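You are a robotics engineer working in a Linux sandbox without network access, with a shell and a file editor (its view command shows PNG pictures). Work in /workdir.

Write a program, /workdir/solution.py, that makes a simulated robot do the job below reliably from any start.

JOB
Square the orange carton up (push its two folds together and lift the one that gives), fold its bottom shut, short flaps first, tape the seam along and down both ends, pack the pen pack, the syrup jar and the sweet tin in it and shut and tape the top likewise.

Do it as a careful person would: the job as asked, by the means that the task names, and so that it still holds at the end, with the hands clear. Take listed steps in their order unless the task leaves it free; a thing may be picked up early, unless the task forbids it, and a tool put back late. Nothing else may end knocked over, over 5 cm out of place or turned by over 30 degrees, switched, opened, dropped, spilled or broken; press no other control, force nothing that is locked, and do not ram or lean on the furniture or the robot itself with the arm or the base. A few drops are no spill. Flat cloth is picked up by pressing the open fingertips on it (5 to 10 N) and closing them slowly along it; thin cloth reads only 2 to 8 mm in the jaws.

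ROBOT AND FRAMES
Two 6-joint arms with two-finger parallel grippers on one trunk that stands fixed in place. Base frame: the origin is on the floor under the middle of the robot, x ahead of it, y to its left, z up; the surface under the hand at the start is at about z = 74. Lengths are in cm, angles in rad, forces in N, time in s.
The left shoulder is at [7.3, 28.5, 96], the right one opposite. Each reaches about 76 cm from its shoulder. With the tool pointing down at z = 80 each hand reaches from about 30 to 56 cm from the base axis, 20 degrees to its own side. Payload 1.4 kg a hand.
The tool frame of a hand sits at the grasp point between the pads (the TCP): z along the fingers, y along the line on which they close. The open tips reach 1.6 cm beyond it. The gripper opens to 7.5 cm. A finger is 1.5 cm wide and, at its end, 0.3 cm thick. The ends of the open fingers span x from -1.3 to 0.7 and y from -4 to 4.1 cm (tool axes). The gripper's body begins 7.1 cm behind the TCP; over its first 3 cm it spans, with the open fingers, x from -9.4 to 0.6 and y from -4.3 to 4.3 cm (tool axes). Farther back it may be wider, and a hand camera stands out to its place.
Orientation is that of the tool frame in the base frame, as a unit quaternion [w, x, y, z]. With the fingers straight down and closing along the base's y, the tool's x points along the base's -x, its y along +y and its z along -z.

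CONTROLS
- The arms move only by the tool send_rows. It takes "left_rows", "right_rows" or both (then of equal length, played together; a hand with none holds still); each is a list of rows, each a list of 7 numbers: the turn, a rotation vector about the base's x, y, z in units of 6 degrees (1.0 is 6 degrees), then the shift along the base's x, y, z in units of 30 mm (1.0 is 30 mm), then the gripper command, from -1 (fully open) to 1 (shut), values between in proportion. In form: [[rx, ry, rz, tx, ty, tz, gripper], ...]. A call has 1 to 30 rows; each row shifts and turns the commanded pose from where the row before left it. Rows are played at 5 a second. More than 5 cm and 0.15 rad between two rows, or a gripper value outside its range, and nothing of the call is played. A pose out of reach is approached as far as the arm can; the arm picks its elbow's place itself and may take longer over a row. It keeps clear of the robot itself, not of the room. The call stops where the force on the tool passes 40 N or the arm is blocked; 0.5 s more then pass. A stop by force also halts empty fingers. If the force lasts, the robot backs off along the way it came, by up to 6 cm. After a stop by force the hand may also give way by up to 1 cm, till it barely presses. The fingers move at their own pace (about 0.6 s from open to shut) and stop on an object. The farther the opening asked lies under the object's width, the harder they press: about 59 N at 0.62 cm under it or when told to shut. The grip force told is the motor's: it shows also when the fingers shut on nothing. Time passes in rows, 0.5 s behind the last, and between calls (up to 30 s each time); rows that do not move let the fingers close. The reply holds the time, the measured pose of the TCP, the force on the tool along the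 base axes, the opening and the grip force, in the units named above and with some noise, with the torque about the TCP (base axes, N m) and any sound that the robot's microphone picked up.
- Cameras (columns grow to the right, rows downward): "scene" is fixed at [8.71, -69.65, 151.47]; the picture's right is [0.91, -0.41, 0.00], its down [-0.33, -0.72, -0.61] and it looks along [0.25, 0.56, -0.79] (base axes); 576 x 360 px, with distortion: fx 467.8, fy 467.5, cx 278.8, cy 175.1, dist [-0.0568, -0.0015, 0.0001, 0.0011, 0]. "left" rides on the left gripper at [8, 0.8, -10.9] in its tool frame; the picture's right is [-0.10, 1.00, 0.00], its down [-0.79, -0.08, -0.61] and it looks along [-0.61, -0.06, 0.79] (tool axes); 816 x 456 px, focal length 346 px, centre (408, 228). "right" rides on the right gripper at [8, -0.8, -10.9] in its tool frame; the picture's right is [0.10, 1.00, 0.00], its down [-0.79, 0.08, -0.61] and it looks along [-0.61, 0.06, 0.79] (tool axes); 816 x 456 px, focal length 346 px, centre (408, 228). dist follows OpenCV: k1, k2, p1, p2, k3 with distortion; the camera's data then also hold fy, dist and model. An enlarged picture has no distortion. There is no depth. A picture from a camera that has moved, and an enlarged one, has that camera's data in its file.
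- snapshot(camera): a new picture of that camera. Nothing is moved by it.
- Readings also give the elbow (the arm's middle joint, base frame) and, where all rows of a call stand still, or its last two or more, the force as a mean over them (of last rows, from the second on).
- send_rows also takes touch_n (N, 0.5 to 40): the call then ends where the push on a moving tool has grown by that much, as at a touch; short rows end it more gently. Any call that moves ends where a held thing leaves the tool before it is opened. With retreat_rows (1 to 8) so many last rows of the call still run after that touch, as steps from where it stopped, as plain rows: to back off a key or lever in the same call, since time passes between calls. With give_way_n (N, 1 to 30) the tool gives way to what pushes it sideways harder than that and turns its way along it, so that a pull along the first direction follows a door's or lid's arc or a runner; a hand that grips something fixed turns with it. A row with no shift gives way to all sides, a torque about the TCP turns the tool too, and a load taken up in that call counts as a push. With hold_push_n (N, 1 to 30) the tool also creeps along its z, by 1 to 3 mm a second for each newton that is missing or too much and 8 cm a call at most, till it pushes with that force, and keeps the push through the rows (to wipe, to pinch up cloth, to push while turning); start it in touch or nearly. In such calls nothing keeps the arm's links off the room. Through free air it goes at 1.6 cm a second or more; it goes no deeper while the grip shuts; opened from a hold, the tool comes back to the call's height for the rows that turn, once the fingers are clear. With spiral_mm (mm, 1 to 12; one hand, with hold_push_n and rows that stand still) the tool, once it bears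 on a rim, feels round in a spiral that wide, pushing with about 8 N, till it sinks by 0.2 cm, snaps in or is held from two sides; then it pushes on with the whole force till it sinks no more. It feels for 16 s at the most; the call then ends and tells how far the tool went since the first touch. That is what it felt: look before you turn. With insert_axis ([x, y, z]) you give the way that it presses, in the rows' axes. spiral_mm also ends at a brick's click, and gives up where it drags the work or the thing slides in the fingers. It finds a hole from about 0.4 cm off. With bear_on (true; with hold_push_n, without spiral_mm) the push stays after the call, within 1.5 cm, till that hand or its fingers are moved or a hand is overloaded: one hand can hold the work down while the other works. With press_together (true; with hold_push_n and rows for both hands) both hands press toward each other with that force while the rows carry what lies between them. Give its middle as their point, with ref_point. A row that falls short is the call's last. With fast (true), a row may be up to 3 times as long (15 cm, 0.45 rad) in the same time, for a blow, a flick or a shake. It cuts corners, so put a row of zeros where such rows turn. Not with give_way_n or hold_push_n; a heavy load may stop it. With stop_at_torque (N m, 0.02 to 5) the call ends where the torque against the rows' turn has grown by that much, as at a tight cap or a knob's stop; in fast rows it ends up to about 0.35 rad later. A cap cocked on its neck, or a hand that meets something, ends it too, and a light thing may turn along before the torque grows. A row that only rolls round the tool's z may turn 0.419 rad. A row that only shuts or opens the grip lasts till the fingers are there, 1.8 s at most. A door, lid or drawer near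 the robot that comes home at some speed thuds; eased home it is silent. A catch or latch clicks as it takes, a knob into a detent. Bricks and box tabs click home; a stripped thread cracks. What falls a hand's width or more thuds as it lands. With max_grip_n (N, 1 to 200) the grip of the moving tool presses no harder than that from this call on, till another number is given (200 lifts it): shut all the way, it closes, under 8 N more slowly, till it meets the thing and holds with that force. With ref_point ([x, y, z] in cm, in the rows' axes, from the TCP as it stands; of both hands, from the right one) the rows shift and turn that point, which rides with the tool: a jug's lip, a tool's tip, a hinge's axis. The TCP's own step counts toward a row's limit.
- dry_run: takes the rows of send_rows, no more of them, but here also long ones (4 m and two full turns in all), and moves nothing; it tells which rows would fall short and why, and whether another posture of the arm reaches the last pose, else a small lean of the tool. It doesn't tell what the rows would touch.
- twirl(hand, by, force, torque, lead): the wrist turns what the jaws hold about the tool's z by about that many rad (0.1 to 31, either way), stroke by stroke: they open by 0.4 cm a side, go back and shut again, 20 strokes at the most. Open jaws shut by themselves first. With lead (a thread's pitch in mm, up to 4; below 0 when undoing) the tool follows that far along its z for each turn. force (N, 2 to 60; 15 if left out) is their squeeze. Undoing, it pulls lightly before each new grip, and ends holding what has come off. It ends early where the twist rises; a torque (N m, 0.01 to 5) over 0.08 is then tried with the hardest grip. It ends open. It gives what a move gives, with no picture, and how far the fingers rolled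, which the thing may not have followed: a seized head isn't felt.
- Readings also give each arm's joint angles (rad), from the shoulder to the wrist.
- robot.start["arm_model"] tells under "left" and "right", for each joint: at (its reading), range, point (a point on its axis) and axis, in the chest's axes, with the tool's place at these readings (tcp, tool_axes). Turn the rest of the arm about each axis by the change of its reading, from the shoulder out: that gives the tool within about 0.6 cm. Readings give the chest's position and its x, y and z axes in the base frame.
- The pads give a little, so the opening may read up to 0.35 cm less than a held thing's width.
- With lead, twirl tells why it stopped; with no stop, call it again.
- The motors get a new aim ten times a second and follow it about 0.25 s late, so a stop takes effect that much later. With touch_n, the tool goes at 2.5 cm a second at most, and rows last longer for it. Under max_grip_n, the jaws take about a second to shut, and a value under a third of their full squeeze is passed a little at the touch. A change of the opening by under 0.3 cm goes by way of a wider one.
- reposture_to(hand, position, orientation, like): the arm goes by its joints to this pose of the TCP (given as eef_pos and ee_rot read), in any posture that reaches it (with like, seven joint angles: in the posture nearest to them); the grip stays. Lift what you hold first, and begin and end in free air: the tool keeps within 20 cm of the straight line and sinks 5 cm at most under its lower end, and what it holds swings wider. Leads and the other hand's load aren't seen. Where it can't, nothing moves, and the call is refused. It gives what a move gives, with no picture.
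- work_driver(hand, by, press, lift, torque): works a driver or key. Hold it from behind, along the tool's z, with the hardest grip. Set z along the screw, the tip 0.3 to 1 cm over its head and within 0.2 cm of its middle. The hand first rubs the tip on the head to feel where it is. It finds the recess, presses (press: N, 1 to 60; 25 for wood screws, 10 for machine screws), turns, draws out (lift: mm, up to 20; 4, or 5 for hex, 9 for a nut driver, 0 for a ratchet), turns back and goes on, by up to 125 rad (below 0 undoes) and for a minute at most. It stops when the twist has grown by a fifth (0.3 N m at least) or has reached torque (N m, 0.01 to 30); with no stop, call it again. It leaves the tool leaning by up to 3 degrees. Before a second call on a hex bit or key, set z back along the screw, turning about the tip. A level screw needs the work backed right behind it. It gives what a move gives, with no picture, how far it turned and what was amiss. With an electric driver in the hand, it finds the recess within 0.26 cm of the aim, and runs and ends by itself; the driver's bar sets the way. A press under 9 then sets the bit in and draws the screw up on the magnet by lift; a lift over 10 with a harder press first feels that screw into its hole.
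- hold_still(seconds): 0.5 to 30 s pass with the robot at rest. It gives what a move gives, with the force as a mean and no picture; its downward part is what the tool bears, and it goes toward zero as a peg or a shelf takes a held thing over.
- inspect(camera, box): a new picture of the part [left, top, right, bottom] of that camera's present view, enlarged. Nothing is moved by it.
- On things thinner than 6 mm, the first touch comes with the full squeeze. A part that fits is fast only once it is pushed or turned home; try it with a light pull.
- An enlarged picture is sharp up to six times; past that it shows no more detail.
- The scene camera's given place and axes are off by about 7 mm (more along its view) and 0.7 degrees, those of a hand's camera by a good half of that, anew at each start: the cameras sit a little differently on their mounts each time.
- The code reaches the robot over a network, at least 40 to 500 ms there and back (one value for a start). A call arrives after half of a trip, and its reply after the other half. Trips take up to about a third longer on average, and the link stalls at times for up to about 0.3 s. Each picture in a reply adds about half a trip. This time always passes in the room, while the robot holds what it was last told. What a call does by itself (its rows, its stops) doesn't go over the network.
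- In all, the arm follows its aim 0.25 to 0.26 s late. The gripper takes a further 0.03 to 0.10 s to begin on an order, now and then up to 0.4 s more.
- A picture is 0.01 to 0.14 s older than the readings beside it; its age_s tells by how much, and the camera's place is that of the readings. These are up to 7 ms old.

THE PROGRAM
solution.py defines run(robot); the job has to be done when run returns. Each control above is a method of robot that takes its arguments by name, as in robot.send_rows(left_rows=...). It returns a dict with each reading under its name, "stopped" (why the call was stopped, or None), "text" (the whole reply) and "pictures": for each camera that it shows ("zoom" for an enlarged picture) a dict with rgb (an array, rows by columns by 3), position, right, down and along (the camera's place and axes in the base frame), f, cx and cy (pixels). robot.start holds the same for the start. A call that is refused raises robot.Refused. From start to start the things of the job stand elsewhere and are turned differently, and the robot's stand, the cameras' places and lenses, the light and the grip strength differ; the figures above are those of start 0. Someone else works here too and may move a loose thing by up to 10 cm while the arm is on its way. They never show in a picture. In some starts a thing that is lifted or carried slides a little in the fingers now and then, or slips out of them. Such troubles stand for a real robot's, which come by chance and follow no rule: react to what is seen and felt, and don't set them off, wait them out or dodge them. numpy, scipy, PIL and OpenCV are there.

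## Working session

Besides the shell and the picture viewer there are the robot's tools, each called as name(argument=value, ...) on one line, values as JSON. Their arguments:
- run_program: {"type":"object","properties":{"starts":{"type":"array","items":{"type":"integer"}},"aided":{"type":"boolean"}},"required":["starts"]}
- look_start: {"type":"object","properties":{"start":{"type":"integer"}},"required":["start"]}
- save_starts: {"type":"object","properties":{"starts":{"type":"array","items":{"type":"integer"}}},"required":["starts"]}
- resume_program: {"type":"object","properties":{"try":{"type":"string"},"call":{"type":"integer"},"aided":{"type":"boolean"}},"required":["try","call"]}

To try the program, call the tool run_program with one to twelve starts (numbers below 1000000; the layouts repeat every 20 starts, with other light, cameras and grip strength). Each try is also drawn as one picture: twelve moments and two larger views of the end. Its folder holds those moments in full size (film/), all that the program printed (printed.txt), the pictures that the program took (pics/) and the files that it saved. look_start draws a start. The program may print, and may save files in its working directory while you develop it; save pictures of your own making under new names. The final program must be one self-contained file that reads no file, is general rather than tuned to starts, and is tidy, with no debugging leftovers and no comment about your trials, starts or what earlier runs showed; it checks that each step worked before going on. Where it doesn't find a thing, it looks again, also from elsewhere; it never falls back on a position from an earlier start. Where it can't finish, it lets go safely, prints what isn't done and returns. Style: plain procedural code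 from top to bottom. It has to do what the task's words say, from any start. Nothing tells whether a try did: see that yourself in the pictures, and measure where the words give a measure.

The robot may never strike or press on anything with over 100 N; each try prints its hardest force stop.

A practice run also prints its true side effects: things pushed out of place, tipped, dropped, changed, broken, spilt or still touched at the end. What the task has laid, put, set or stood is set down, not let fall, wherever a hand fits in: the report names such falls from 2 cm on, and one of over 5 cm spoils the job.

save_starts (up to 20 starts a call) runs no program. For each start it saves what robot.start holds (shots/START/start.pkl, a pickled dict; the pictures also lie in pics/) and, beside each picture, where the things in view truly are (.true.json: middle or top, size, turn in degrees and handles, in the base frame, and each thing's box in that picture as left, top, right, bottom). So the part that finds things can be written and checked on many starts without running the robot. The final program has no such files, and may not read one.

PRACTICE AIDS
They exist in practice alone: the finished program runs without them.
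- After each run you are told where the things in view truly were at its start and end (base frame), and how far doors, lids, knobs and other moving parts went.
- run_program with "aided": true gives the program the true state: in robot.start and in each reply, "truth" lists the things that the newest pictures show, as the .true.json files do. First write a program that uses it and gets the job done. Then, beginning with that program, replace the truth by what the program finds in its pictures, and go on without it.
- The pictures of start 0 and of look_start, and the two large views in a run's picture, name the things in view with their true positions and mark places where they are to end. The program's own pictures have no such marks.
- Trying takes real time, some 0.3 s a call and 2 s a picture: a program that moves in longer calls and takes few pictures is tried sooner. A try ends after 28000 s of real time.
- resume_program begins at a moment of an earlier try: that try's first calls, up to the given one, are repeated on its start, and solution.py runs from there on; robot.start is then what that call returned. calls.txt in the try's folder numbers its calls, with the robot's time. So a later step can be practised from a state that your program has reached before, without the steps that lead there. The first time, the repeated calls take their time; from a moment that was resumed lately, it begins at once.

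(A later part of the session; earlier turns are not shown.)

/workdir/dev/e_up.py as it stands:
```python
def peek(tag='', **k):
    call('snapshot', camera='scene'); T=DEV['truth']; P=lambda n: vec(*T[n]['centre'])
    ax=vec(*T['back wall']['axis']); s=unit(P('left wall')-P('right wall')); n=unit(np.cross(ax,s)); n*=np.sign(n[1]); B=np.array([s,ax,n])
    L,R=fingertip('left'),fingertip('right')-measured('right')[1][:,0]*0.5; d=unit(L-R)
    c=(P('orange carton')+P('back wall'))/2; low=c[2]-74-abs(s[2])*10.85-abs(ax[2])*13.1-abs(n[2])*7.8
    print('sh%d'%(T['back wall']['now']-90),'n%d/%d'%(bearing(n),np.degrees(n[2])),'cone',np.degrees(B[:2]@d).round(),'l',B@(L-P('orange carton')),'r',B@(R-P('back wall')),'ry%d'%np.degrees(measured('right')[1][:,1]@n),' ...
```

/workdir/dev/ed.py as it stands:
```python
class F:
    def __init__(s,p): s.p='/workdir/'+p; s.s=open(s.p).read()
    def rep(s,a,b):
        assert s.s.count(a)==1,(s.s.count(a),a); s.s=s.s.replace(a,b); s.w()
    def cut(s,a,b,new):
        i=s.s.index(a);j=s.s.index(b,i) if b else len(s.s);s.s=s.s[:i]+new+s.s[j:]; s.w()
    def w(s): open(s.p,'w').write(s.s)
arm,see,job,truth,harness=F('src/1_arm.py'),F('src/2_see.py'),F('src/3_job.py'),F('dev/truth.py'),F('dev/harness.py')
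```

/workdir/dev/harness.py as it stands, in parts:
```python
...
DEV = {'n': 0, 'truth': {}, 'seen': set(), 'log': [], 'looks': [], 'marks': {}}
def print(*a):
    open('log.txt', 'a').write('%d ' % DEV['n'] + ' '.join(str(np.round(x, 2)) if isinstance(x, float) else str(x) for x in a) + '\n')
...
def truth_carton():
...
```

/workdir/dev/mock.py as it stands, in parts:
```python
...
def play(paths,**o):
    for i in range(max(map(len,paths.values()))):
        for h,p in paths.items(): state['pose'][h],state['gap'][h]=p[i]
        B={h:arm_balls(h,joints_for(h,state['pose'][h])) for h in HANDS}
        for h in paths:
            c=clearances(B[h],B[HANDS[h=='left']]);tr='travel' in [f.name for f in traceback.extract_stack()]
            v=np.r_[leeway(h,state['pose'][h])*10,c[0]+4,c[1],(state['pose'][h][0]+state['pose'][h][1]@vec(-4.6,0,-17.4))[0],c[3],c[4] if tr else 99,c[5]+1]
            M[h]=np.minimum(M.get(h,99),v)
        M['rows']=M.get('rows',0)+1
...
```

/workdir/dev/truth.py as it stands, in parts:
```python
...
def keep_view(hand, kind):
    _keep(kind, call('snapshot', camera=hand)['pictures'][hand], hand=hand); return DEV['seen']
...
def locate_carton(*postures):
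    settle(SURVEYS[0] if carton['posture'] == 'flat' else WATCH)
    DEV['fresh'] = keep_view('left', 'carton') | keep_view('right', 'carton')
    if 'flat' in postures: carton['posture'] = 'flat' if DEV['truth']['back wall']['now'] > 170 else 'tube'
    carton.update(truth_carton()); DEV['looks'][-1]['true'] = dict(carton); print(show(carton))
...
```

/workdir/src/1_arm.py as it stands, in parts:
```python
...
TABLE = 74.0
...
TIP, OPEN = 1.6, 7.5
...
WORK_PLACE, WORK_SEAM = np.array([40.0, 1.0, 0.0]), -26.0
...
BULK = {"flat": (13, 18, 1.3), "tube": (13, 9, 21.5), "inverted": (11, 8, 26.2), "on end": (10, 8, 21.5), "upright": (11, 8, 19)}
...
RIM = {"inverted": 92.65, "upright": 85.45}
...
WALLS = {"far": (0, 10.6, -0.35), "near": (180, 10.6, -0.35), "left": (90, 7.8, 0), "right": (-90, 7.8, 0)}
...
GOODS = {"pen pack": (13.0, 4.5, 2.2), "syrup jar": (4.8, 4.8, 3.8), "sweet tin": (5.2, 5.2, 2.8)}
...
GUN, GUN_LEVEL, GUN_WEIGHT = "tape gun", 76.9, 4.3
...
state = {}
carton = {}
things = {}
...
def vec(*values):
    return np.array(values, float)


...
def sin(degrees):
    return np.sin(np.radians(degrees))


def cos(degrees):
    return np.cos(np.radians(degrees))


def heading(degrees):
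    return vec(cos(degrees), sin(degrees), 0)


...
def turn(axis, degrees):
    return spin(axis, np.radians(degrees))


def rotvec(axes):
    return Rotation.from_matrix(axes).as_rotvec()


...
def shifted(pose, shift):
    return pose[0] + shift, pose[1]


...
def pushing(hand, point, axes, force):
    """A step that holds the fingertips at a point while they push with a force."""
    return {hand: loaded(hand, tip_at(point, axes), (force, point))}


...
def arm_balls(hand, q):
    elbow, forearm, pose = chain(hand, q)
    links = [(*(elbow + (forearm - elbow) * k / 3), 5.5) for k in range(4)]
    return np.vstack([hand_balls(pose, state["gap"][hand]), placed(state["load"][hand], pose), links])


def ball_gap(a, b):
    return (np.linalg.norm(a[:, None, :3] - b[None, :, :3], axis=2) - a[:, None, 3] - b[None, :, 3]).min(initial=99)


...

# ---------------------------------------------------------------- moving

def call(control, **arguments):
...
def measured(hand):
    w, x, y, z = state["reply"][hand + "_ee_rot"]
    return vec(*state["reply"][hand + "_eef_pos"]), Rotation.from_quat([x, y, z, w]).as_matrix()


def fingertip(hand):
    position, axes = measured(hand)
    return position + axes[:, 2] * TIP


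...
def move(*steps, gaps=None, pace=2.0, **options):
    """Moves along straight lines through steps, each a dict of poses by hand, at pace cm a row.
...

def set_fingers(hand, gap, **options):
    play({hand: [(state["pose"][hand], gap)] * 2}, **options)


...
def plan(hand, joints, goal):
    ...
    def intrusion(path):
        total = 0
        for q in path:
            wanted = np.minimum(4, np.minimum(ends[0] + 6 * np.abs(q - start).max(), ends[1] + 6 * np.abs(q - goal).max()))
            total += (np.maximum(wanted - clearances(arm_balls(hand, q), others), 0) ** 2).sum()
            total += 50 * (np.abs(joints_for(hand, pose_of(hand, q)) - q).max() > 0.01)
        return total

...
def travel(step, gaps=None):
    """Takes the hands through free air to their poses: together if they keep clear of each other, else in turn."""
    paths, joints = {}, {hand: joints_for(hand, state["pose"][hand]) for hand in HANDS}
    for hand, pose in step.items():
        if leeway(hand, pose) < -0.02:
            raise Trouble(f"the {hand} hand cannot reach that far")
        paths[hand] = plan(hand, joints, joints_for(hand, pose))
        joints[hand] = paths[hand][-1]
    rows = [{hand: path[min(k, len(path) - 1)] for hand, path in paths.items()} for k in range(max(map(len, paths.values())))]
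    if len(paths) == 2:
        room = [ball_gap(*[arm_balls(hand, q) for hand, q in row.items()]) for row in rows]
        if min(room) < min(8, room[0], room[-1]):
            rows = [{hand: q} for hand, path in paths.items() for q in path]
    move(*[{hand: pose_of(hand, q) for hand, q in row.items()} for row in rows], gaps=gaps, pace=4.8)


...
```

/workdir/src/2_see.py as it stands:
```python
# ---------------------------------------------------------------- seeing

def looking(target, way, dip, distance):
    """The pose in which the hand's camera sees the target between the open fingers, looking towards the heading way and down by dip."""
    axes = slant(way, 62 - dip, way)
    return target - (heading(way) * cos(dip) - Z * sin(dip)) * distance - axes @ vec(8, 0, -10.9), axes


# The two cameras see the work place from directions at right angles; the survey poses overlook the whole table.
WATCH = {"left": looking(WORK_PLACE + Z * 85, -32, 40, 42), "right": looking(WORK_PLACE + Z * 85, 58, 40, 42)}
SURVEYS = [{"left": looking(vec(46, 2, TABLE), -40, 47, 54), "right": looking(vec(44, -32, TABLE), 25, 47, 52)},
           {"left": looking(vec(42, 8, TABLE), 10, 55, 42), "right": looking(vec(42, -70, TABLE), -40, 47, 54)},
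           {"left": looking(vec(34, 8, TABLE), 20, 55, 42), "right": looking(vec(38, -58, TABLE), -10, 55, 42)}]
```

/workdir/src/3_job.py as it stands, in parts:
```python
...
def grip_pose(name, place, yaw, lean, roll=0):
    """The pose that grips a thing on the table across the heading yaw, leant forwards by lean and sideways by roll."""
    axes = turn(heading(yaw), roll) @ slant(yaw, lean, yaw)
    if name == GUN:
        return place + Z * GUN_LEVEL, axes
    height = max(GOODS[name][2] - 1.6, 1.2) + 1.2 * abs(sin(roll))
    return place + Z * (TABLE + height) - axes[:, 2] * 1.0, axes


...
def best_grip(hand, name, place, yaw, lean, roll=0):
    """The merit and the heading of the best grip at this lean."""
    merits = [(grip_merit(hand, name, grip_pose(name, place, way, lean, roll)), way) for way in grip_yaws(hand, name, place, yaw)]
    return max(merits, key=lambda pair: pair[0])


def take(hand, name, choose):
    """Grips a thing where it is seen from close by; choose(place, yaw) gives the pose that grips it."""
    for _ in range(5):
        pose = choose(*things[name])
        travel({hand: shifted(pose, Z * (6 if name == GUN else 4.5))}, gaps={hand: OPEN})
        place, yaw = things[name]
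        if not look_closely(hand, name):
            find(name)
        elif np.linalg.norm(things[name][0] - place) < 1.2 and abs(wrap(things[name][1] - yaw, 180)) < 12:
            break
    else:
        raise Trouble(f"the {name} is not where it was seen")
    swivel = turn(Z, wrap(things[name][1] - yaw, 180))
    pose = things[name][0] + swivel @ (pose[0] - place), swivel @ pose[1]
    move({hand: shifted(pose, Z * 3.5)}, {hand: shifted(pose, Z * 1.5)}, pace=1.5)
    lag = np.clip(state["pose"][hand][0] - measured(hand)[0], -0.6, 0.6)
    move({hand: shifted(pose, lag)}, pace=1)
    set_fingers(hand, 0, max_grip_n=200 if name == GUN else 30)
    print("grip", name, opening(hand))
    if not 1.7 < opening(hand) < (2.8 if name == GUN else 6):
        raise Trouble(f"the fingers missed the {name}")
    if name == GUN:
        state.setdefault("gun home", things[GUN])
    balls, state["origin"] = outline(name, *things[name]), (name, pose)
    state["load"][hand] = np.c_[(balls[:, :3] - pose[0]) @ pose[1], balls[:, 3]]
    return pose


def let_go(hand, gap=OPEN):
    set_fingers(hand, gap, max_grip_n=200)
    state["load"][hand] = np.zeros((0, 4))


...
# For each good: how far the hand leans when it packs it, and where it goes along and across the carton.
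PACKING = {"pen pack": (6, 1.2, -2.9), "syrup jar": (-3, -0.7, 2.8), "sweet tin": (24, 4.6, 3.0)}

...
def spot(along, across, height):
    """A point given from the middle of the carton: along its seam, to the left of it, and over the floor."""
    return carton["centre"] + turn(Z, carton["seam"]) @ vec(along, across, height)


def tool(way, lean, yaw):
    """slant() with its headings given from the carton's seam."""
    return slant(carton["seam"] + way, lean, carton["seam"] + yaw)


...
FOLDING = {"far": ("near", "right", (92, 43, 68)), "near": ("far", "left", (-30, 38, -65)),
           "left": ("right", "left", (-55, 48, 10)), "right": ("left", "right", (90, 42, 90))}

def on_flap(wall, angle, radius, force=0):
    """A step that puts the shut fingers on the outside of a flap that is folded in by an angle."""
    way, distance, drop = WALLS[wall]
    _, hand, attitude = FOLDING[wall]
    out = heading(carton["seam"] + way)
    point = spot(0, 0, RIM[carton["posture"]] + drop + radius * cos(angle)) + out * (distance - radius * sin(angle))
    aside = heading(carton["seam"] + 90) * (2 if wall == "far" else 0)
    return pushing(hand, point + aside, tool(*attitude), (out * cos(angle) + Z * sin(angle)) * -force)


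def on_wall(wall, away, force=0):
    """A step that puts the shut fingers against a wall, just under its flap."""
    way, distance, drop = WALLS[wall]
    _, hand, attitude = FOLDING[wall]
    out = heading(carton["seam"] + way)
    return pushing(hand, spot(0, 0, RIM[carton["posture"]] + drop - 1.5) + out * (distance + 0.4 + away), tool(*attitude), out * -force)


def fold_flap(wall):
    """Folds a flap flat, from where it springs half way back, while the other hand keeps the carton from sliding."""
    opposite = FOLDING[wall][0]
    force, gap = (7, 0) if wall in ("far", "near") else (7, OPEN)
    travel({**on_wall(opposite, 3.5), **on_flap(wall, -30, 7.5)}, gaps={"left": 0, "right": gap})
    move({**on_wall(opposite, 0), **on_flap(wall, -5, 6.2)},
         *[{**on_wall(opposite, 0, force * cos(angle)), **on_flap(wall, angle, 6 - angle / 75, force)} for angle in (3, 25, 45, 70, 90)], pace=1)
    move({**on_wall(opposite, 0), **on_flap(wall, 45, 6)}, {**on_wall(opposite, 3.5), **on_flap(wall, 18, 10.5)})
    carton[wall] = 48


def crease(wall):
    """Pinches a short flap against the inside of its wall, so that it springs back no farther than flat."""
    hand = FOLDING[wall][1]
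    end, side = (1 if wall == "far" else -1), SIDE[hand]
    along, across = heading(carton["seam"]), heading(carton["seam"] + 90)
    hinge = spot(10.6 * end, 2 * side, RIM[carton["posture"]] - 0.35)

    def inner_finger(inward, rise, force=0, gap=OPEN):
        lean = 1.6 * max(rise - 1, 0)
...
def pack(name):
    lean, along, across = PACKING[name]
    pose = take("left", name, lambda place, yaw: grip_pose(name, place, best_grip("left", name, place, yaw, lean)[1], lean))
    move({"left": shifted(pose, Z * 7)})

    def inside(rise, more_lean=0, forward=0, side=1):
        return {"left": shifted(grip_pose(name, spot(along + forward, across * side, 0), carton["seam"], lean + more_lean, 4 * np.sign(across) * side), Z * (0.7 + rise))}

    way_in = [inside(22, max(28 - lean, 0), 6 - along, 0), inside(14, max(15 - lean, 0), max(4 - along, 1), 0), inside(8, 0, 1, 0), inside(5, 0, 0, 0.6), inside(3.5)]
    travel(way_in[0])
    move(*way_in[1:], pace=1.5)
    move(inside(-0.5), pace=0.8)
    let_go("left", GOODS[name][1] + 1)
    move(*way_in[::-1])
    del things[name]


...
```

```bash
cd /workdir && PYTHONPATH=dev python3 - <<'E'
from ed import *
job.cut('def on_flap(','def on_wall(','''def flap_point(wall, angle, radius):
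    """A point on the middle line of a flap that is folded in by an angle, and the way in which it folds on."""
    way, distance, drop = WALLS[wall]
    out = heading(carton["seam"] + way)
    return spot(0, 0, RIM[carton["posture"]] + drop + radius * cos(angle)) + out * (distance - radius * sin(angle)), -out * cos(angle) - Z * sin(angle)


def on_flap(wall, angle, radius, force=0):
    """A step that puts the shut fingers on the outside of a flap."""
    _, hand, attitude = FOLDING[wall]
    point, inward = flap_point(wall, angle, radius)
    return pushing(hand, point, tool(*attitude), inward * force)


''')
job.cut('def fold_flap(','def crease(','''def fold_flap(wall):
    """Folds a flap flat, from where it springs half way back; the other hand matches the push, so that the carton stays."""
    opposite, hand, _ = FOLDING[wall]
    travel({**on_wall(opposite, 3.5), **on_flap(wall, -19, 11)}, gaps={"left": 0, "right": 0 if wall in ("far", "near") else OPEN})
    move(on_flap(wall, -35, 6.3), {**on_wall(opposite, 0), **on_flap(wall, -8, 5.4)})
    force = 0
    for angle in (5, 12, 20, 30, 42, 55, 68, 80, 88):
        move({**on_wall(opposite, 0, force * cos(angle)), **on_flap(wall, angle, 5.3, force)}, pace=1)
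        point, inward = flap_point(wall, angle, 5.3)
        force = np.clip(force + 2.2 * (point - fingertip(hand)) @ inward, 0, 10)
    print("folded", force)
    move({**on_wall(opposite, 0), **on_flap(wall, 45, 6)}, {**on_wall(opposite, 3.5), **on_flap(wall, 18, 10.5)})
    carton[wall] = max(carton[wall], 48)


''')
arm.cut('def ball_gap','# ---------------------------------------------------------------- moving','''def ball_gaps(balls, others):
    return (np.linalg.norm(balls[:, None, :3] - others[None, :, :3], axis=2) - others[None, :, 3]).min(axis=1, initial=99) - balls[:, 3]


def box_gaps(balls, centre, half, axes=np.eye(3)):
    beyond = np.abs((balls[:, :3] - centre) @ axes) - half
    return np.linalg.norm(np.maximum(beyond, 0), axis=1) + np.minimum(beyond.max(axis=1), 0) - balls[:, 3]


def clearances(balls, others):
    """How far each ball is from what lies on the table, the robot's plate and mast, the back of the table, the carton and other balls."""
    return np.array([balls[:, 2] - balls[:, 3] - TABLE - 4,
                     box_gaps(balls, vec(0, 0, 90), vec(15, 45, 2)),
                     box_gaps(balls, vec(-10, 0, 120), vec(8, 10, 40)),
                     box_gaps(balls, vec(66, -25, 86), vec(2, 38, 17), turn(Y, 36)),
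                     box_gaps(balls, carton.get("centre", WORK_PLACE) + Z * TABLE, BULK[carton.get("posture", "flat")], turn(Z, carton.get("seam", 0))),
                     ball_gaps(balls, others) - 1])


''')
arm.rep('total += (np.maximum(wanted - clearances(arm_balls(hand, q), others), 0) ** 2).sum()','total += ((wanted - clearances(arm_balls(hand, q), others)).max(axis=1, initial=0) ** 2).sum()')
arm.rep('[ball_gap(*[arm_balls(hand, q) for hand, q in row.items()]) for','[ball_gaps(*[arm_balls(hand, q) for hand, q in row.items()]).min() for')
import re
def fix(s):
    out='';i=0
    for m in re.finditer(r'\b(ball_gap|box_gap)\(',s):
        j=m.end();d=1
        while d: d+={'(':1,')':-1}.get(s[j],0);j+=1
        out+=s[i:m.start()]+m[1]+'s('+s[m.end():j]+'.min()';i=j
    return out+s[i:]
job.s=fix(job.s);job.w()
arm.rep('''def set_fingers(hand, gap, **options):
    play({hand: [(state["pose"][hand], gap)] * 2}, **options)''','''def set_fingers(hand, gap, squeeze=200):
    call("send_rows", **{hand + "_rows": [[0] * 6 + [1 - 2 * gap / OPEN]] * 2}, max_grip_n=squeeze)
    state["gap"][hand] = gap''')
job.rep('set_fingers(hand, 0, max_grip_n=200 if name == GUN else 30)','set_fingers(hand, 0, 200 if name == GUN else 30)')
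job.rep('set_fingers(hand, gap, max_grip_n=200)','set_fingers(hand, gap)')
job.rep('''(6, 1.2, -2.9), "syrup jar": (-3, -0.7, 2.8), "sweet tin": (24, 4.6, 3.0)''','''(6, 1.2, -3.9), "syrup jar": (-3, -0.7, 3.6), "sweet tin": (24, 4.6, 3.7)''')
job.rep('4 * np.sign(across) * side','2.1 * across * side')
E
sed -i "s/c=clearances(B\[h\],B\[HANDS\[h=='left'\]\]);/c=clearances(B[h],B[HANDS[h=='left']]).min(1);/" dev/mock.py
cat > dev/e_pack.py <<'E'
def pack(name):
    lean, along, across = PACKING[name]
    pose = take("left", name, lambda place, yaw: grip_pose(name, place, best_grip("left", name, place, yaw, lean)[1], lean))
    move({"left": shifted(pose, Z * 7)})
    def inside(rise, more_lean=0, forward=0, side=1):
        return {"left": shifted(grip_pose(name, spot(along + forward, across * side, 0), carton["seam"], lean + more_lean, 2.1 * across * side), Z * (0.7 + rise))}
    way_in = [inside(22, max(28 - lean, 0), 6 - along, 0), inside(14, max(15 - lean, 0), max(4 - along, 1), 0), inside(8, 0, 1, 0), inside(5, 0, 0, 0.6), inside(3.5)]
    travel(way_in[0]); T=turn(Z,carton['seam'])
    for s in way_in[1:]+[inside(r) for r in (2.5,1.8,1.2,0.6,0,-0.5)]:
        move(s,pace=1.2); m=measured('left'); p=s['left']; call('snapshot',camera='scene'); DEV['fresh']=DEV['seen']; c=truth_carton()
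        print('z%.1f'%fingertip('left')[2],(m[0]-p[0])@T,np.degrees(rotvec(m[1]@p[1].T))@T,'c',(vec(*DEV['truth']['back wall']['centre'])-carton['centre'])@T,c['seam'],vec(*[c[w] for w in WALLS]),name in DEV['seen'] and (vec(*DEV['truth'][name]['centre'])-carton['centre'])@T)
    call('snapshot',camera='right'); call('snapshot',camera='left'); peek()
    let_go("left", GOODS[name][1] + 1)
    move(*way_in[::-1]); del things[name]; locate_carton(); print((vec(*DEV['truth'][name]['centre'])-carton['centre'])@T)
def experiment():
    for n in PACKING: pack(n)
E
./mk 062_start4 8 < dev/e_pack.py
```

```text
resume at call 198
```

resume_program(try="062_start4", call=198, aided=true)

```text
start 4: the program ran to its end; ended at 559 s after 106 calls; force stops 0; side effects: syrup jar was let fall 2 cm into its place; picture: runs/064_start4/film.png
truly, at the start (base frame, cm): orange carton middle [39.0, -9.3, 74.2], turned -95.0 degrees; pen pack middle [37.7, 11.9, 75.1], turned -137.0 degrees; orange carton inside top [34.1, -8.8, 81.8], turned -95.0 degrees; syrup jar middle [63.6, 18.1, 75.9], turned -62.0 degrees; sweet tin middle [55.0, 23.4, 75.4], turned 67.0 degrees; orange carton left bottom flap middle [30.3, -5.5, 74.8], turned to 0.0 degrees (shut 90.0, open 0.0); orange carton front bottom flap middle [29.7, -8.5, 74.2], turned to 0.0 degrees (shut 90.0, open 0.0); orange carton left wall middle [39.3, -6.2, 74.8], turned to 2.0 degrees (shut 90.0, open 0.0); orange carton back bottom flap middle [28.4, -23.4, 75.1], turned to 0.0 degrees (shut 90.0, open 0.0); orange carton right bottom flap middle [28.6, -26.4, 74.4], turned to -0.0 degrees (shut 90.0, open 0.0); orange carton back wall middle [37.8, -24.2, 75.1], turned to 178.0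 degrees (shut 90.0, open 0.0); orange carton left top flap middle [48.2, -7.0, 74.8], turned to 0.0 degrees (shut 90.0, open 0.0); orange carton right wall middle [37.5, -27.2, 74.4], turned to 2.0 degrees (shut 90.0, open 0.0); orange carton front top flap middle [48.4, -10.0, 74.2], turned to 0.0 degrees (shut 90.0, open 0.0); orange carton back top flap middle [47.1, -25.0, 75.1], turned to 0.0 degrees (shut 90.0, open 0.0); orange carton right top flap middle [46.5, -27.9, 74.4], turned to -0.0 degrees (shut 90.0, open 0.0)
truly, at the end (base frame, cm): orange carton middle [46.0, 10.1, 79.7], turned -23.0 degrees; sweet tin middle [50.3, 2.3, 77.3], turned 60.0 degrees; orange carton left top flap middle [33.4, 7.1, 88.7], turned to -1.4 degrees (shut 90.0, open 0.0); orange carton back top flap middle [40.7, -4.3, 89.1], turned to 0.6 degrees (shut 90.0, open 0.0); orange carton left wall middle [33.5, 7.0, 79.7], turned to 87.4 degrees (shut 90.0, open 0.0); orange carton front top flap middle [46.0, 10.1, 89.1], turned to 0.0 degrees (shut 90.0, open 0.0); orange carton back wall middle [40.7, -4.3, 79.7], turned to 92.6 degrees (shut 90.0, open 0.0); orange carton right top flap middle [53.3, -1.2, 88.7], turned to -1.2 degrees (shut 90.0, open 0.0); orange carton back bottom flap middle [42.1, -0.8, 74.2], turned to 90.0 degrees (shut 90.0, open 0.0); orange carton right wall middle [53.2, -1.2, 79.7], turned to 87.4 degrees (shut 90.0, open 0.0); red tape gun middle [37.7, -45.4, 76.9], turned 48.0 degrees; orange carton right bottom flap middle [49.6, 0.1, 74.6], turned to 89.9 degrees (shut 90.0, open 0.0)
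truly, parts that move: orange carton left bottom flap turns from 90 (shut) to 0 (open) degrees: 0 at the start, 0 to 172 on the way, 89.9 at the end; orange carton front bottom flap turns from 90 (shut) to 0 (open) degrees: 0 at the start, 0 to 90.4 on the way, 90.2 at the end; orange carton left wall turns from 90 (shut) to 0 (open) degrees: 2 at the start, 2 to 134.6 on the way, 87.4 at the end; orange carton back bottom flap turns from 90 (shut) to 0 (open) degrees: 0 at the start, 0 to 90.4 on the way, 90 at the end; orange carton right bottom flap turns from 90 (shut) to 0 (open) degrees: -0 at the start, -0 to 172 on the way, 89.9 at the end; orange carton back wall turns from 90 (shut) to 0 (open) degrees: 178 at the start, 45.4 to 178 on the way, 92.6 at the end; orange carton left top flap turns from 90 (shut) to 0 (open) degrees: 0 at the start, -1.7 to 0.1 on the way, -1.4 at the end; orange carton right wall turns from 90 (shut) to 0 (open) degrees: 2 at the start, 2 to 134.6 on the way, 87.4 at the end
```

```bash
cd /workdir && ./lg | tr '|' '\n'; ./sheet - 3 0 6 0.9 zoom
```

```text
#### runs/064_start4
203 grip pen pack 4.45
207 z91.9 [0.8 -0.1 2.5] [-0.3 -4. -0.1] c [0.4 -7.6 79.9] -27.0 [-0.8 0.1 0.7 0.6] [4.8 0.5 92.2]
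209 z84.0 [0.1 -0. 0.7] [0. -0.5 -0.2] c [1.3 -7.5 79.7] -28.0 [-1.4 0.1 0.7 0.6] [2.3 0.7 84.3]
211 z80.3 [-0. 0.2 -0.1] [0.6 0.7 0.1] c [1.3 -7.5 79.7] -28.0 [-1.4 0.1 0.7 0.6] [1.2 -1.1 80.6]
213 z79.7 [-0.1 0.3 0.7] [0.2 0.3 0.1] c [1.2 -7.2 79.7] -26.0 [-1.4 -1.7 0.7 0.6] [1.1 -2.5 80. ]
215 z78.5 [0. 0.3 0.5] [0.3 0.1 0.1] c [1.1 -7.3 79.7] -26.0 [-1.4 -1.5 0.7 0.6] [1.3 -2.6 78.8]
217 z77.9 [0. 0.3 0.6] [0.2 0.1 0.1] c [1.1 -7.3 79.7] -26.0 [-1.4 -1.5 0.7 0.6] [1.3 -2.6 78.2]
219 z77.2 [0.2 0.3 0.5] [0.2 0.2 0.1] c [1.1 -7.3 79.7] -26.0 [-1.4 -1.5 0.7 0.6] [1.4 -2.5 77.5]
221 z76.8 [0.1 0.2 0.7] [0.2 0.2 0.1] c [1.1 -7.3 79.7] -26.0 [-1.4 -1.5 0.7 0.6] [1.3 -2.6 77.2]
223 z76.8 [0.1 0.2 1.3] [0.2 0.2 0.1] c [1.1 -7.3 79.7] -26.0 [-1.4 -1.5 0.7 0.6] [1.3 -2.6 77.2]
225 z76.7 [0.1 0.2 1.8] [0.2 0.2 0.1] c [1.1 -7.3 79.7] -26.0 [-1.4 -1.5 0.7 0.6] [1.3 -2.6 77.2]
228 [40.8 0.9] se-26 sh3 fa-1 ne-2 le1 ri1 l [1.3 -3.8 -8.7] F[0.9 0.2 4.9] r [-1.9 -19.8 18.1] F[-0.1 0.6 -1. ]
233 upr [40.8 0.9] se-26 sh3 fa-2 ne-2 le1 ri1
233 [0.9 -3.1 75.8]
238 grip syrup jar 4.62
243 z90.5 [0. -0.1 0.2] [0.3 0.2 -0.2] c [0.3 -7.7 79.7] -26.0 [-1.5 -1.5 0.7 0.6] [4.1 0.7 91.1]
245 z84.2 [1.1 -0.3 -0.1] [-0.4 -2.6 -0.1] c [0.6 -7.5 79.7] -27.0 [-1.9 -1.4 0.7 0.6] [1.7 0.5 84.9]
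247 z81.1 [-0.1 -0.1 -0.3] [-0.1 0.7 -0. ] c [0.6 -7.5 79.7] -27.0 [-1.5 -1.4 0.7 0.6] [-0.5 2.7 81.9]
249 z79.9 [-0.1 -0.2 -0.1] [-0.5 0.4 -0.1] c [1.1 -7.1 79.7] -25.0 [-1.4 -1.4 0.7 0.6] [-0.5 3.9 80.7]
251 z79.4 [0.2 -0.3 0.4] [-0.6 -0.2 -0. ] c [1.1 -7.1 79.7] -25.0 [-1.4 -1.4 0.7 0.6] [-0.2 4. 80.3]
253 z78.7 [0.1 -0.2 0.4] [-0.5 0. 0. ] c [1.1 -7.1 79.7] -25.0 [-1.4 -1.4 0.7 0.6] [-0.3 3.9 79.5]
255 z78.4 [0.4 -0.3 0.7] [-0.6 -0.9 0.1] c [1.1 -7.1 79.7] -25.0 [-1.5 -1.4 0.7 0.6] [0.1 3.9 79.2]
257 z78.2 [0.8 -0.3 1.1] [-0.9 -1.8 0. ] c [1.1 -7.1 79.8] -25.0 [-2.4 -1.4 0.7 0.6] [0.4 3.9 79. ]
259 z77.9 [1.2 -0.4 1.5] [-1.1 -2.9 0.1] c [1.2 -7.1 79.9] -25.0 [-2.5 -1.4 0.7 0.6] [0.9 3.8 78.8]
261 z77.8 [1.5 -0.5 1.8] [-1.1 -3.5 0. ] c [1.2 -7.1 79.9] -25.0 [-2.5 -1.4 0.7 0.6] [1.2 3.9 78.7]
264 [41.6 1.1] se-25 sh3 fa-2 ne-1 le1 ri1 l [0.8 3.2 -7.7] F[1.1 -0.2 2.3] r [-2.8 -20.1 18.1] F[-0.3 0.4 0.1]
269 upr [41.9 1.7] se-24 sh3 ne-1 le1 ri1
269 [0.5 3.1 76.3]
274 grip sweet tin 5.06
278 z89.9 [0.1 0. 0.5] [0.2 -0.1 -0.2] c [0.3 -7.7 79.7] -24.0 [0.4 -1.4 0.7 0.6] [5.6 0.7 90.3]
280 z84.3 [0.2 -0. 0.9] [0.1 -0.7 -0.1] c [0.3 -7.7 79.7] -24.0 [-2.2 -1.4 0.7 0.6] [5.9 0.7 84.7]
282 z83.2 [2.1 -1.3 2.7] [-2.5 -5.5 -1. ] c [0.4 -7.7 79.9] -24.0 [-6.1 -1.4 0.7 0.6] [6.9 1.5 83.7]
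284 z79.8 [1. -0.6 0.8] [-1.1 -1.7 -0.3] c [2.1 -7. 79.7] -21.0 [-1.2 -1.5 0. 0.6] [5.3 3.8 80.1]
286 z79.3 [0.7 -0.5 1.2] [-0.8 -1.1 -0.2] c [2. -6.9 79.7] -21.0 [-1.3 -1.5 0. 0.6] [5.2 3.8 79.8]
288 z79.2 [0.8 -0.5 1.8] [-0.8 -1.6 -0.1] c [2. -6.9 79.7] -21.0 [-2.3 -1.5 0. 0.6] [5.4 3.9 79.6]
290 z79.0 [0.9 -0.4 2.2] [-1. -2.1 -0.1] c [2. -6.9 79.7] -21.0 [-3.1 -1.5 0. 0.6] [5.5 3.9 79.5]
292 z78.7 [1.2 -0.4 2.6] [-0.8 -2.6 0.1] c [2. -6.8 79.7] -21.0 [-5. -1.5 0. 0.6] [5.7 3.9 79.3]
294 z78.5 [1.7 -0.4 2.9] [-0.8 -3.7 0.2] c [1.9 -6.8 79.7] -22.0 [-6.2 -1.5 0. 0.6] [6.2 3.9 79.1]
296 z78.2 [2. -0.4 3.1] [-0.6 -4.4 0.4] c [1.9 -6.5 79.7] -23.0 [-7.2 -1.5 0. 0.6] [6.4 4. 78.8]
299 [43.6 2.1] se-23 sh3 fa-7 ne-2 ri1 l [6.9 3.4 -7.2] F[-4.6 -0.5 6.8] r [-4.2 -21.2 18.1] F[0.3 -0.3 0.6]
304 upr [43.4 2.9] se-23 sh3 fa-1 ne-1 ri1
304 [6.6 2.3 77.3]

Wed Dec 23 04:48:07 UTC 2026
/workdir/runs/064_start4 3
```

View /workdir/v/a.png

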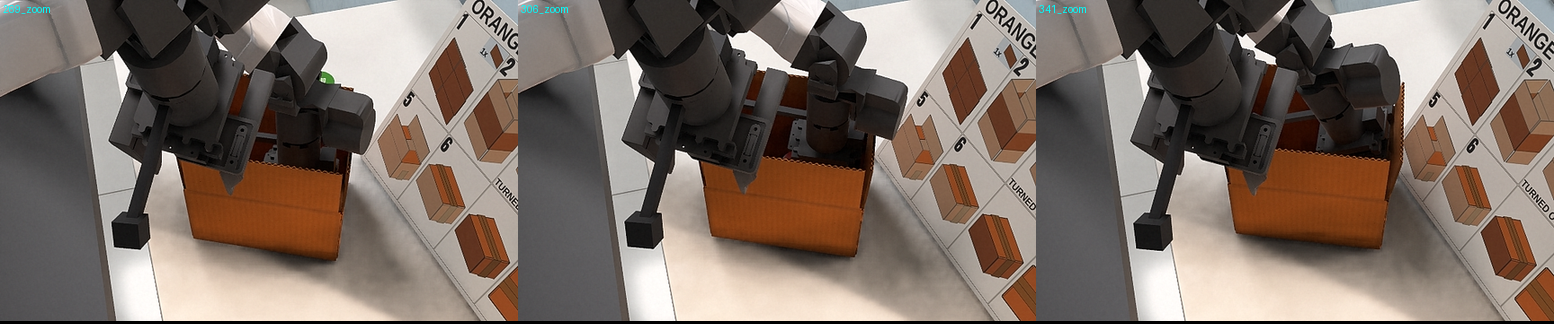

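```bash
cd /workdir
PYTHONPATH=dev python3 - <<'E'
from ed import *
job.rep('''{"pen pack": (6, 1.2, -3.9), "syrup jar": (-3, -0.7, 3.6), "sweet tin": (24, 4.6, 3.7)}''','''{"sweet tin": (40, 6.6, 3.6), "pen pack": (8.5, 1.5, -3.8), "syrup jar": (6, 0.8, 3.4)}''')
job.cut('    def inside(','    travel(way_in[0])','''    def inside(rise, along=along, lean=lean, across=0):
        return {"left": shifted(grip_pose(name, spot(along, across, 0), carton["seam"], lean, 2 * across), Z * (0.7 + rise))}

    # The hand with its camera is nearly as long as the carton: the good goes in first, then the hand moves forward to let the camera in.
    way_in = [inside(22, along / 2 + 1, 28), inside(14.5, along / 2 + 1, 16 + lean / 3), inside(13.5, along + 0.5, 12 + lean / 2),
              inside(10.5, along + 0.7), inside(6), inside(3.5, across=across)]
''')
job.rep('move(inside(-0.5), pace=0.8)','move(inside(-0.5, across=across), pace=0.8)')
job.rep('max(GOODS[name][2] - 1.6, 1.2)','max(GOODS[name][2] - 1.4, 1.3)')
E
cat > dev/e_pack.py <<'E'
def peek(**k):
    if traceback.extract_stack()[-3].name!='pack' or not len(state['load']['left']): return
    T=turn(Z,carton['seam']);name=state['origin'][0]
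    m=measured('left'); p=state['pose']['left']; call('snapshot',camera='scene'); DEV['fresh']=DEV['seen']; c=truth_carton()
    print('z%.1f'%fingertip('left')[2],(m[0]-p[0])@T,np.degrees(rotvec(m[1]@p[1].T))@T,'c',((vec(*DEV['truth']['back wall']['centre'])-carton['centre'])@T)[:2],c['seam'],vec(*[c[w] for w in WALLS])[:2],name in DEV['seen'] and (vec(*DEV['truth'][name]['centre'])-carton['centre'])@T)
def experiment():
    DEV['film']=1
    for n in PACKING: pack(n); keep_view('left','inside'); locate_carton(); print((vec(*DEV['truth'][n]['centre'])-carton['centre'])@turn(Z,carton['seam']))
E
./mk 062_start4 8 < dev/e_pack.py; python3 dev/mock.py | grep -E "pen|jar|tin|TROU|fold"
```

```text
resume at call 198
upend        0.3s 93 l[ 1.   8.2  3.3 20.6 12.5  3.1 12.1] r[ 2.6  8.2  6.5 27.8 15.7  3.1 12.1]
upend        0.2s 93 l[ 1.   8.2  7.3 20.6 12.5  3.1 11.8] r[ 2.6  8.2  6.5 27.9 14.9  3.1 11.8]
fold far     0.1s 44 l[ 2.8 16.5  4.9 19.9 29.6  0.5 11.8] r[ 2.7 18.3 15.6 27.9 15.1  1.7 11.8]
fold near    0.2s 62 l[ 2.8 18.3 12.1 20.2 26.4  1.5  9.1] r[ 2.7 15.8 15.6 27.9 10.3 -0.8  9.1]
fold left    0.1s 40 l[ 2.8 18.5 12.6 20.6 18.6  1.7  9.4] r[ 2.7 17.  11.7 27.9 21.9  3.5  9.4]
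fold right   0.1s 70 l[ 1.5 15.9 10.1 20.6 15.7  2.   9.4] r[ 2.7 18.7 14.6 27.9 20.9  2.4  9.4]
sweet tin    0.1s 97 l[ 2.8 -1.7 12.6 20.6  1.8  1.6  9.2]
pen pack     0.1s 91 l[ 1.9 -2.   6.9 20.6  8.5 -0.   9.2]
syrup jar    0.1s 82 l[ 2.8 -0.6  4.3 20.6  9.8  0.3  9.2]
fold far     0.9s 45 l[ 2.8  8.7  3.2 15.1 26.   0.8 11.8] r[ 2.7 11.1 15.6 27.9 10.8  2.8 11.8]
fold near    0.1s 65 l[ 2.8 11.1  6.2 20.2 22.2  1.8  8.9] r[ 2.7  8.3 15.6 27.9  5.5 -0.6  8.9]
fold left    0.1s 39 l[ 2.8 11.3 12.6 20.6 14.4  1.4  7.7] r[ 2.7  9.8 11.4 27.9 17.7  3.5  7.7]
fold right   0.1s 74 l[ 2.7  9.2  9.8 20.6 11.8  2.1  9. ] r[ 2.7 11.5 11.8 27.9 16.6  3.8  9. ]
```

resume_program(try="062_start4", call=198, aided=true)

```text
start 4: the program ran to its end; ended at 560 s after 96 calls; force stops 0; side effects: none; picture: runs/065_start4/film.png
truly, at the start (base frame, cm): orange carton middle [39.0, -9.3, 74.2], turned -95.0 degrees; pen pack middle [37.7, 11.9, 75.1], turned -137.0 degrees; orange carton inside top [34.1, -8.8, 81.8], turned -95.0 degrees; syrup jar middle [63.6, 18.1, 75.9], turned -62.0 degrees; sweet tin middle [55.0, 23.4, 75.4], turned 67.0 degrees; orange carton left bottom flap middle [30.3, -5.5, 74.8], turned to 0.0 degrees (shut 90.0, open 0.0); orange carton front bottom flap middle [29.7, -8.5, 74.2], turned to 0.0 degrees (shut 90.0, open 0.0); orange carton left wall middle [39.3, -6.2, 74.8], turned to 2.0 degrees (shut 90.0, open 0.0); orange carton back bottom flap middle [28.4, -23.4, 75.1], turned to 0.0 degrees (shut 90.0, open 0.0); orange carton right bottom flap middle [28.6, -26.4, 74.4], turned to -0.0 degrees (shut 90.0, open 0.0); orange carton back wall middle [37.8, -24.2, 75.1], turned to 178.0 degrees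 (shut 90.0, open 0.0); orange carton left top flap middle [48.2, -7.0, 74.8], turned to 0.0 degrees (shut 90.0, open 0.0); orange carton right wall middle [37.5, -27.2, 74.4], turned to 2.0 degrees (shut 90.0, open 0.0); orange carton front top flap middle [48.4, -10.0, 74.2], turned to 0.0 degrees (shut 90.0, open 0.0); orange carton back top flap middle [47.1, -25.0, 75.1], turned to 0.0 degrees (shut 90.0, open 0.0); orange carton right top flap middle [46.5, -27.9, 74.4], turned to -0.0 degrees (shut 90.0, open 0.0)
truly, at the end (base frame, cm): orange carton middle [44.9, 10.3, 79.7], turned -26.0 degrees; pen pack middle [42.4, -0.4, 75.8], turned -24.0 degrees; sweet tin middle [48.8, 2.5, 76.1], turned 46.0 degrees; orange carton left top flap middle [32.2, 8.0, 88.7], turned to -0.8 degrees (shut 90.0, open 0.0); orange carton back top flap middle [38.7, -3.7, 89.1], turned to 0.6 degrees (shut 90.0, open 0.0); orange carton left wall middle [32.2, 8.0, 79.7], turned to 87.4 degrees (shut 90.0, open 0.0); orange carton front top flap middle [44.9, 10.3, 89.1], turned to 0.0 degrees (shut 90.0, open 0.0); orange carton back wall middle [38.7, -3.7, 79.7], turned to 92.6 degrees (shut 90.0, open 0.0); orange carton right top flap middle [51.4, -1.5, 88.7], turned to -0.9 degrees (shut 90.0, open 0.0); orange carton right wall middle [51.4, -1.5, 79.7], turned to 87.4 degrees (shut 90.0, open 0.0); orange carton right bottom flap middle [47.9, 0.1, 74.6], turned to 90.0 degrees (shut 90.0, open 0.0); red tape gun middle [37.7, -45.4, 76.9], turned 48.0 degrees
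truly, parts that move: orange carton left bottom flap turns from 90 (shut) to 0 (open) degrees: 0 at the start, 0 to 90.2 on the way, 90 at the end; orange carton front bottom flap turns from 90 (shut) to 0 (open) degrees: 0 at the start, 0 to 90.3 on the way, 90.3 at the end; orange carton left wall turns from 90 (shut) to 0 (open) degrees: 2 at the start, 2 to 87.4 on the way, 87.4 at the end; orange carton back bottom flap turns from 90 (shut) to 0 (open) degrees: 0 at the start, 0 to 90.1 on the way, 90.1 at the end; orange carton right bottom flap turns from 90 (shut) to 0 (open) degrees: -0 at the start, -0 to 90.1 on the way, 90 at the end; orange carton back wall turns from 90 (shut) to 0 (open) degrees: 178 at the start, 92.6 to 178 on the way, 92.6 at the end; orange carton left top flap turns from 90 (shut) to 0 (open) degrees: 0 at the start, -0.8 to 0.1 on the way, -0.8 at the end; orange carton right wall turns from 90 (shut) to 0 (open) degrees: 2 at the start, 2 to 87.4 on the way, 87.4 at the end
```

```bash
cd /workdir && ./lg | tr '|' '\n'
```

```text
#### runs/065_start4
204 grip sweet tin 5.06
206 z81.5 [-0.5 -0.1 -0.4] [-0.3 1. 0.1] c [0.3 -7.7] -27.0 [0.4 0.1] [2.4 26.9 81.7]
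209 z89.9 [-0.2 -0.1 -0.1] [-0.2 1.1 0.1] c [0.3 -7.7] -27.0 [0.4 0.1] [4. 0.8 90.2]
211 z89.1 [-0.4 -0.2 0.1] [-0.4 1. 0.1] c [0.3 -7.7] -27.0 [0.4 0.1] [6.5 0.4 89.3]
213 z85.8 [-0.2 0. -0.3] [-0.2 1.3 0.1] c [0.3 -7.7] -27.0 [0.4 0.1] [6.9 0.9 85.8]
215 z82.2 [-0.1 0.1 0.5] [-0.4 0.7 0.1] c [0.3 -7.7] -27.0 [0.4 0.1] [6.4 1. 82.2]
217 z79.8 [-0. -0.4 0.5] [-0.6 0.3 -0.3] c [0.5 -6.8] -26.0 [0.4 0.1] [6.5 3.9 79.8]
219 z76.4 [0.4 -0.3 1.1] [-0.7 -0.6 -0.1] c [0.6 -6.7] -26.0 [0.4 0.1] [6.9 3.9 76.4]
230 upr [41.2 2.4] se-27 sh3 le1 ri1
230 [6.7 2.5 76.1]
236 grip pen pack 4.45
238 z81.5 [-0.2 -0.1 -0.2] [-0.4 0.7 0. ] c [0.3 -7.6] -27.0 [0.3 0.1] [-12. 18.1 82.1]
241 z90.2 [-0.2 0.1 0.3] [0.1 0.4 -0. ] c [0.3 -7.6] -27.0 [0.3 0.1] [1.4 0.7 90.4]
243 z89.1 [-0.1 -0. 0.2] [0. -0.1 -0.1] c [0.3 -7.6] -27.0 [0.3 0.1] [1.9 0.6 89.4]
245 z86.2 [0.1 -0.1 0.3] [0. -0.5 -0.1] c [0.3 -7.6] -27.0 [0.3 0.1] [2.2 0.5 86.5]
247 z81.6 [0. 0. 0.2] [0.1 0. -0. ] c [0.3 -7.6] -27.0 [-0.2 0.1] [1.4 0.8 81.8]
249 z79.7 [0.1 0.2 0.6] [0.3 -0.2 0.2] c [0.3 -7.6] -27.0 [-0.2 0.1] [1.6 -2.6 80. ]
251 z76.2 [0.5 0. 1.2] [0.1 -1.2 0.2] c [0.3 -7.6] -27.0 [-1.2 0.1] [2.1 -2.7 76.6]
262 upr [41.2 2.4] se-27 sh3 fa-1 le1 ri1
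262 [2.1 -2.8 75.8]
268 grip syrup jar 4.68
270 z83.0 [1.2 0.2 0.2] [0.6 -2.8 0. ] c [0.3 -7.6] -27.0 [-0.9 -0. ] [7.6 18.8 82.2]
273 z91.2 [-0.4 0.2 0.2] [0. 0.5 0.1] c [0.3 -7.6] -27.0 [-0.9 -0. ] [1.3 0.8 90.8]
275 z90.0 [-0.4 0.2 -0.1] [0.2 0.5 0.1] c [0.3 -7.6] -27.0 [-0.9 -0. ] [1.1 0.9 89.5]
277 z87.1 [-0.2 0. 0.1] [0.2 0.3 0.1] c [0.3 -7.6] -27.0 [-0.9 -0. ] [1.4 0.7 86.7]
279 z82.3 [-0.1 0.1 -0.2] [0.2 0.6 0. ] c [0.3 -7.6] -27.0 [-0.9 -0. ] [0.8 0.8 81.9]
281 z80.6 [0.2 -0.3 0.5] [-0.7 -0.1 0. ] c [0.5 -7.3] -26.0 [-0.9 -0. ] [1.1 3.8 80.2]
283 z76.9 [-0. -0.3 0.8] [-0.5 0.1 -0. ] c [0.5 -7.2] -26.0 [-0.8 -0. ] [0.8 3.9 76.6]
294 upr [41.8 3.3] se-26 sh3 fa-1 ne-1 ri1
294 [0.6 3.1 76.3]

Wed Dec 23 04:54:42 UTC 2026
```

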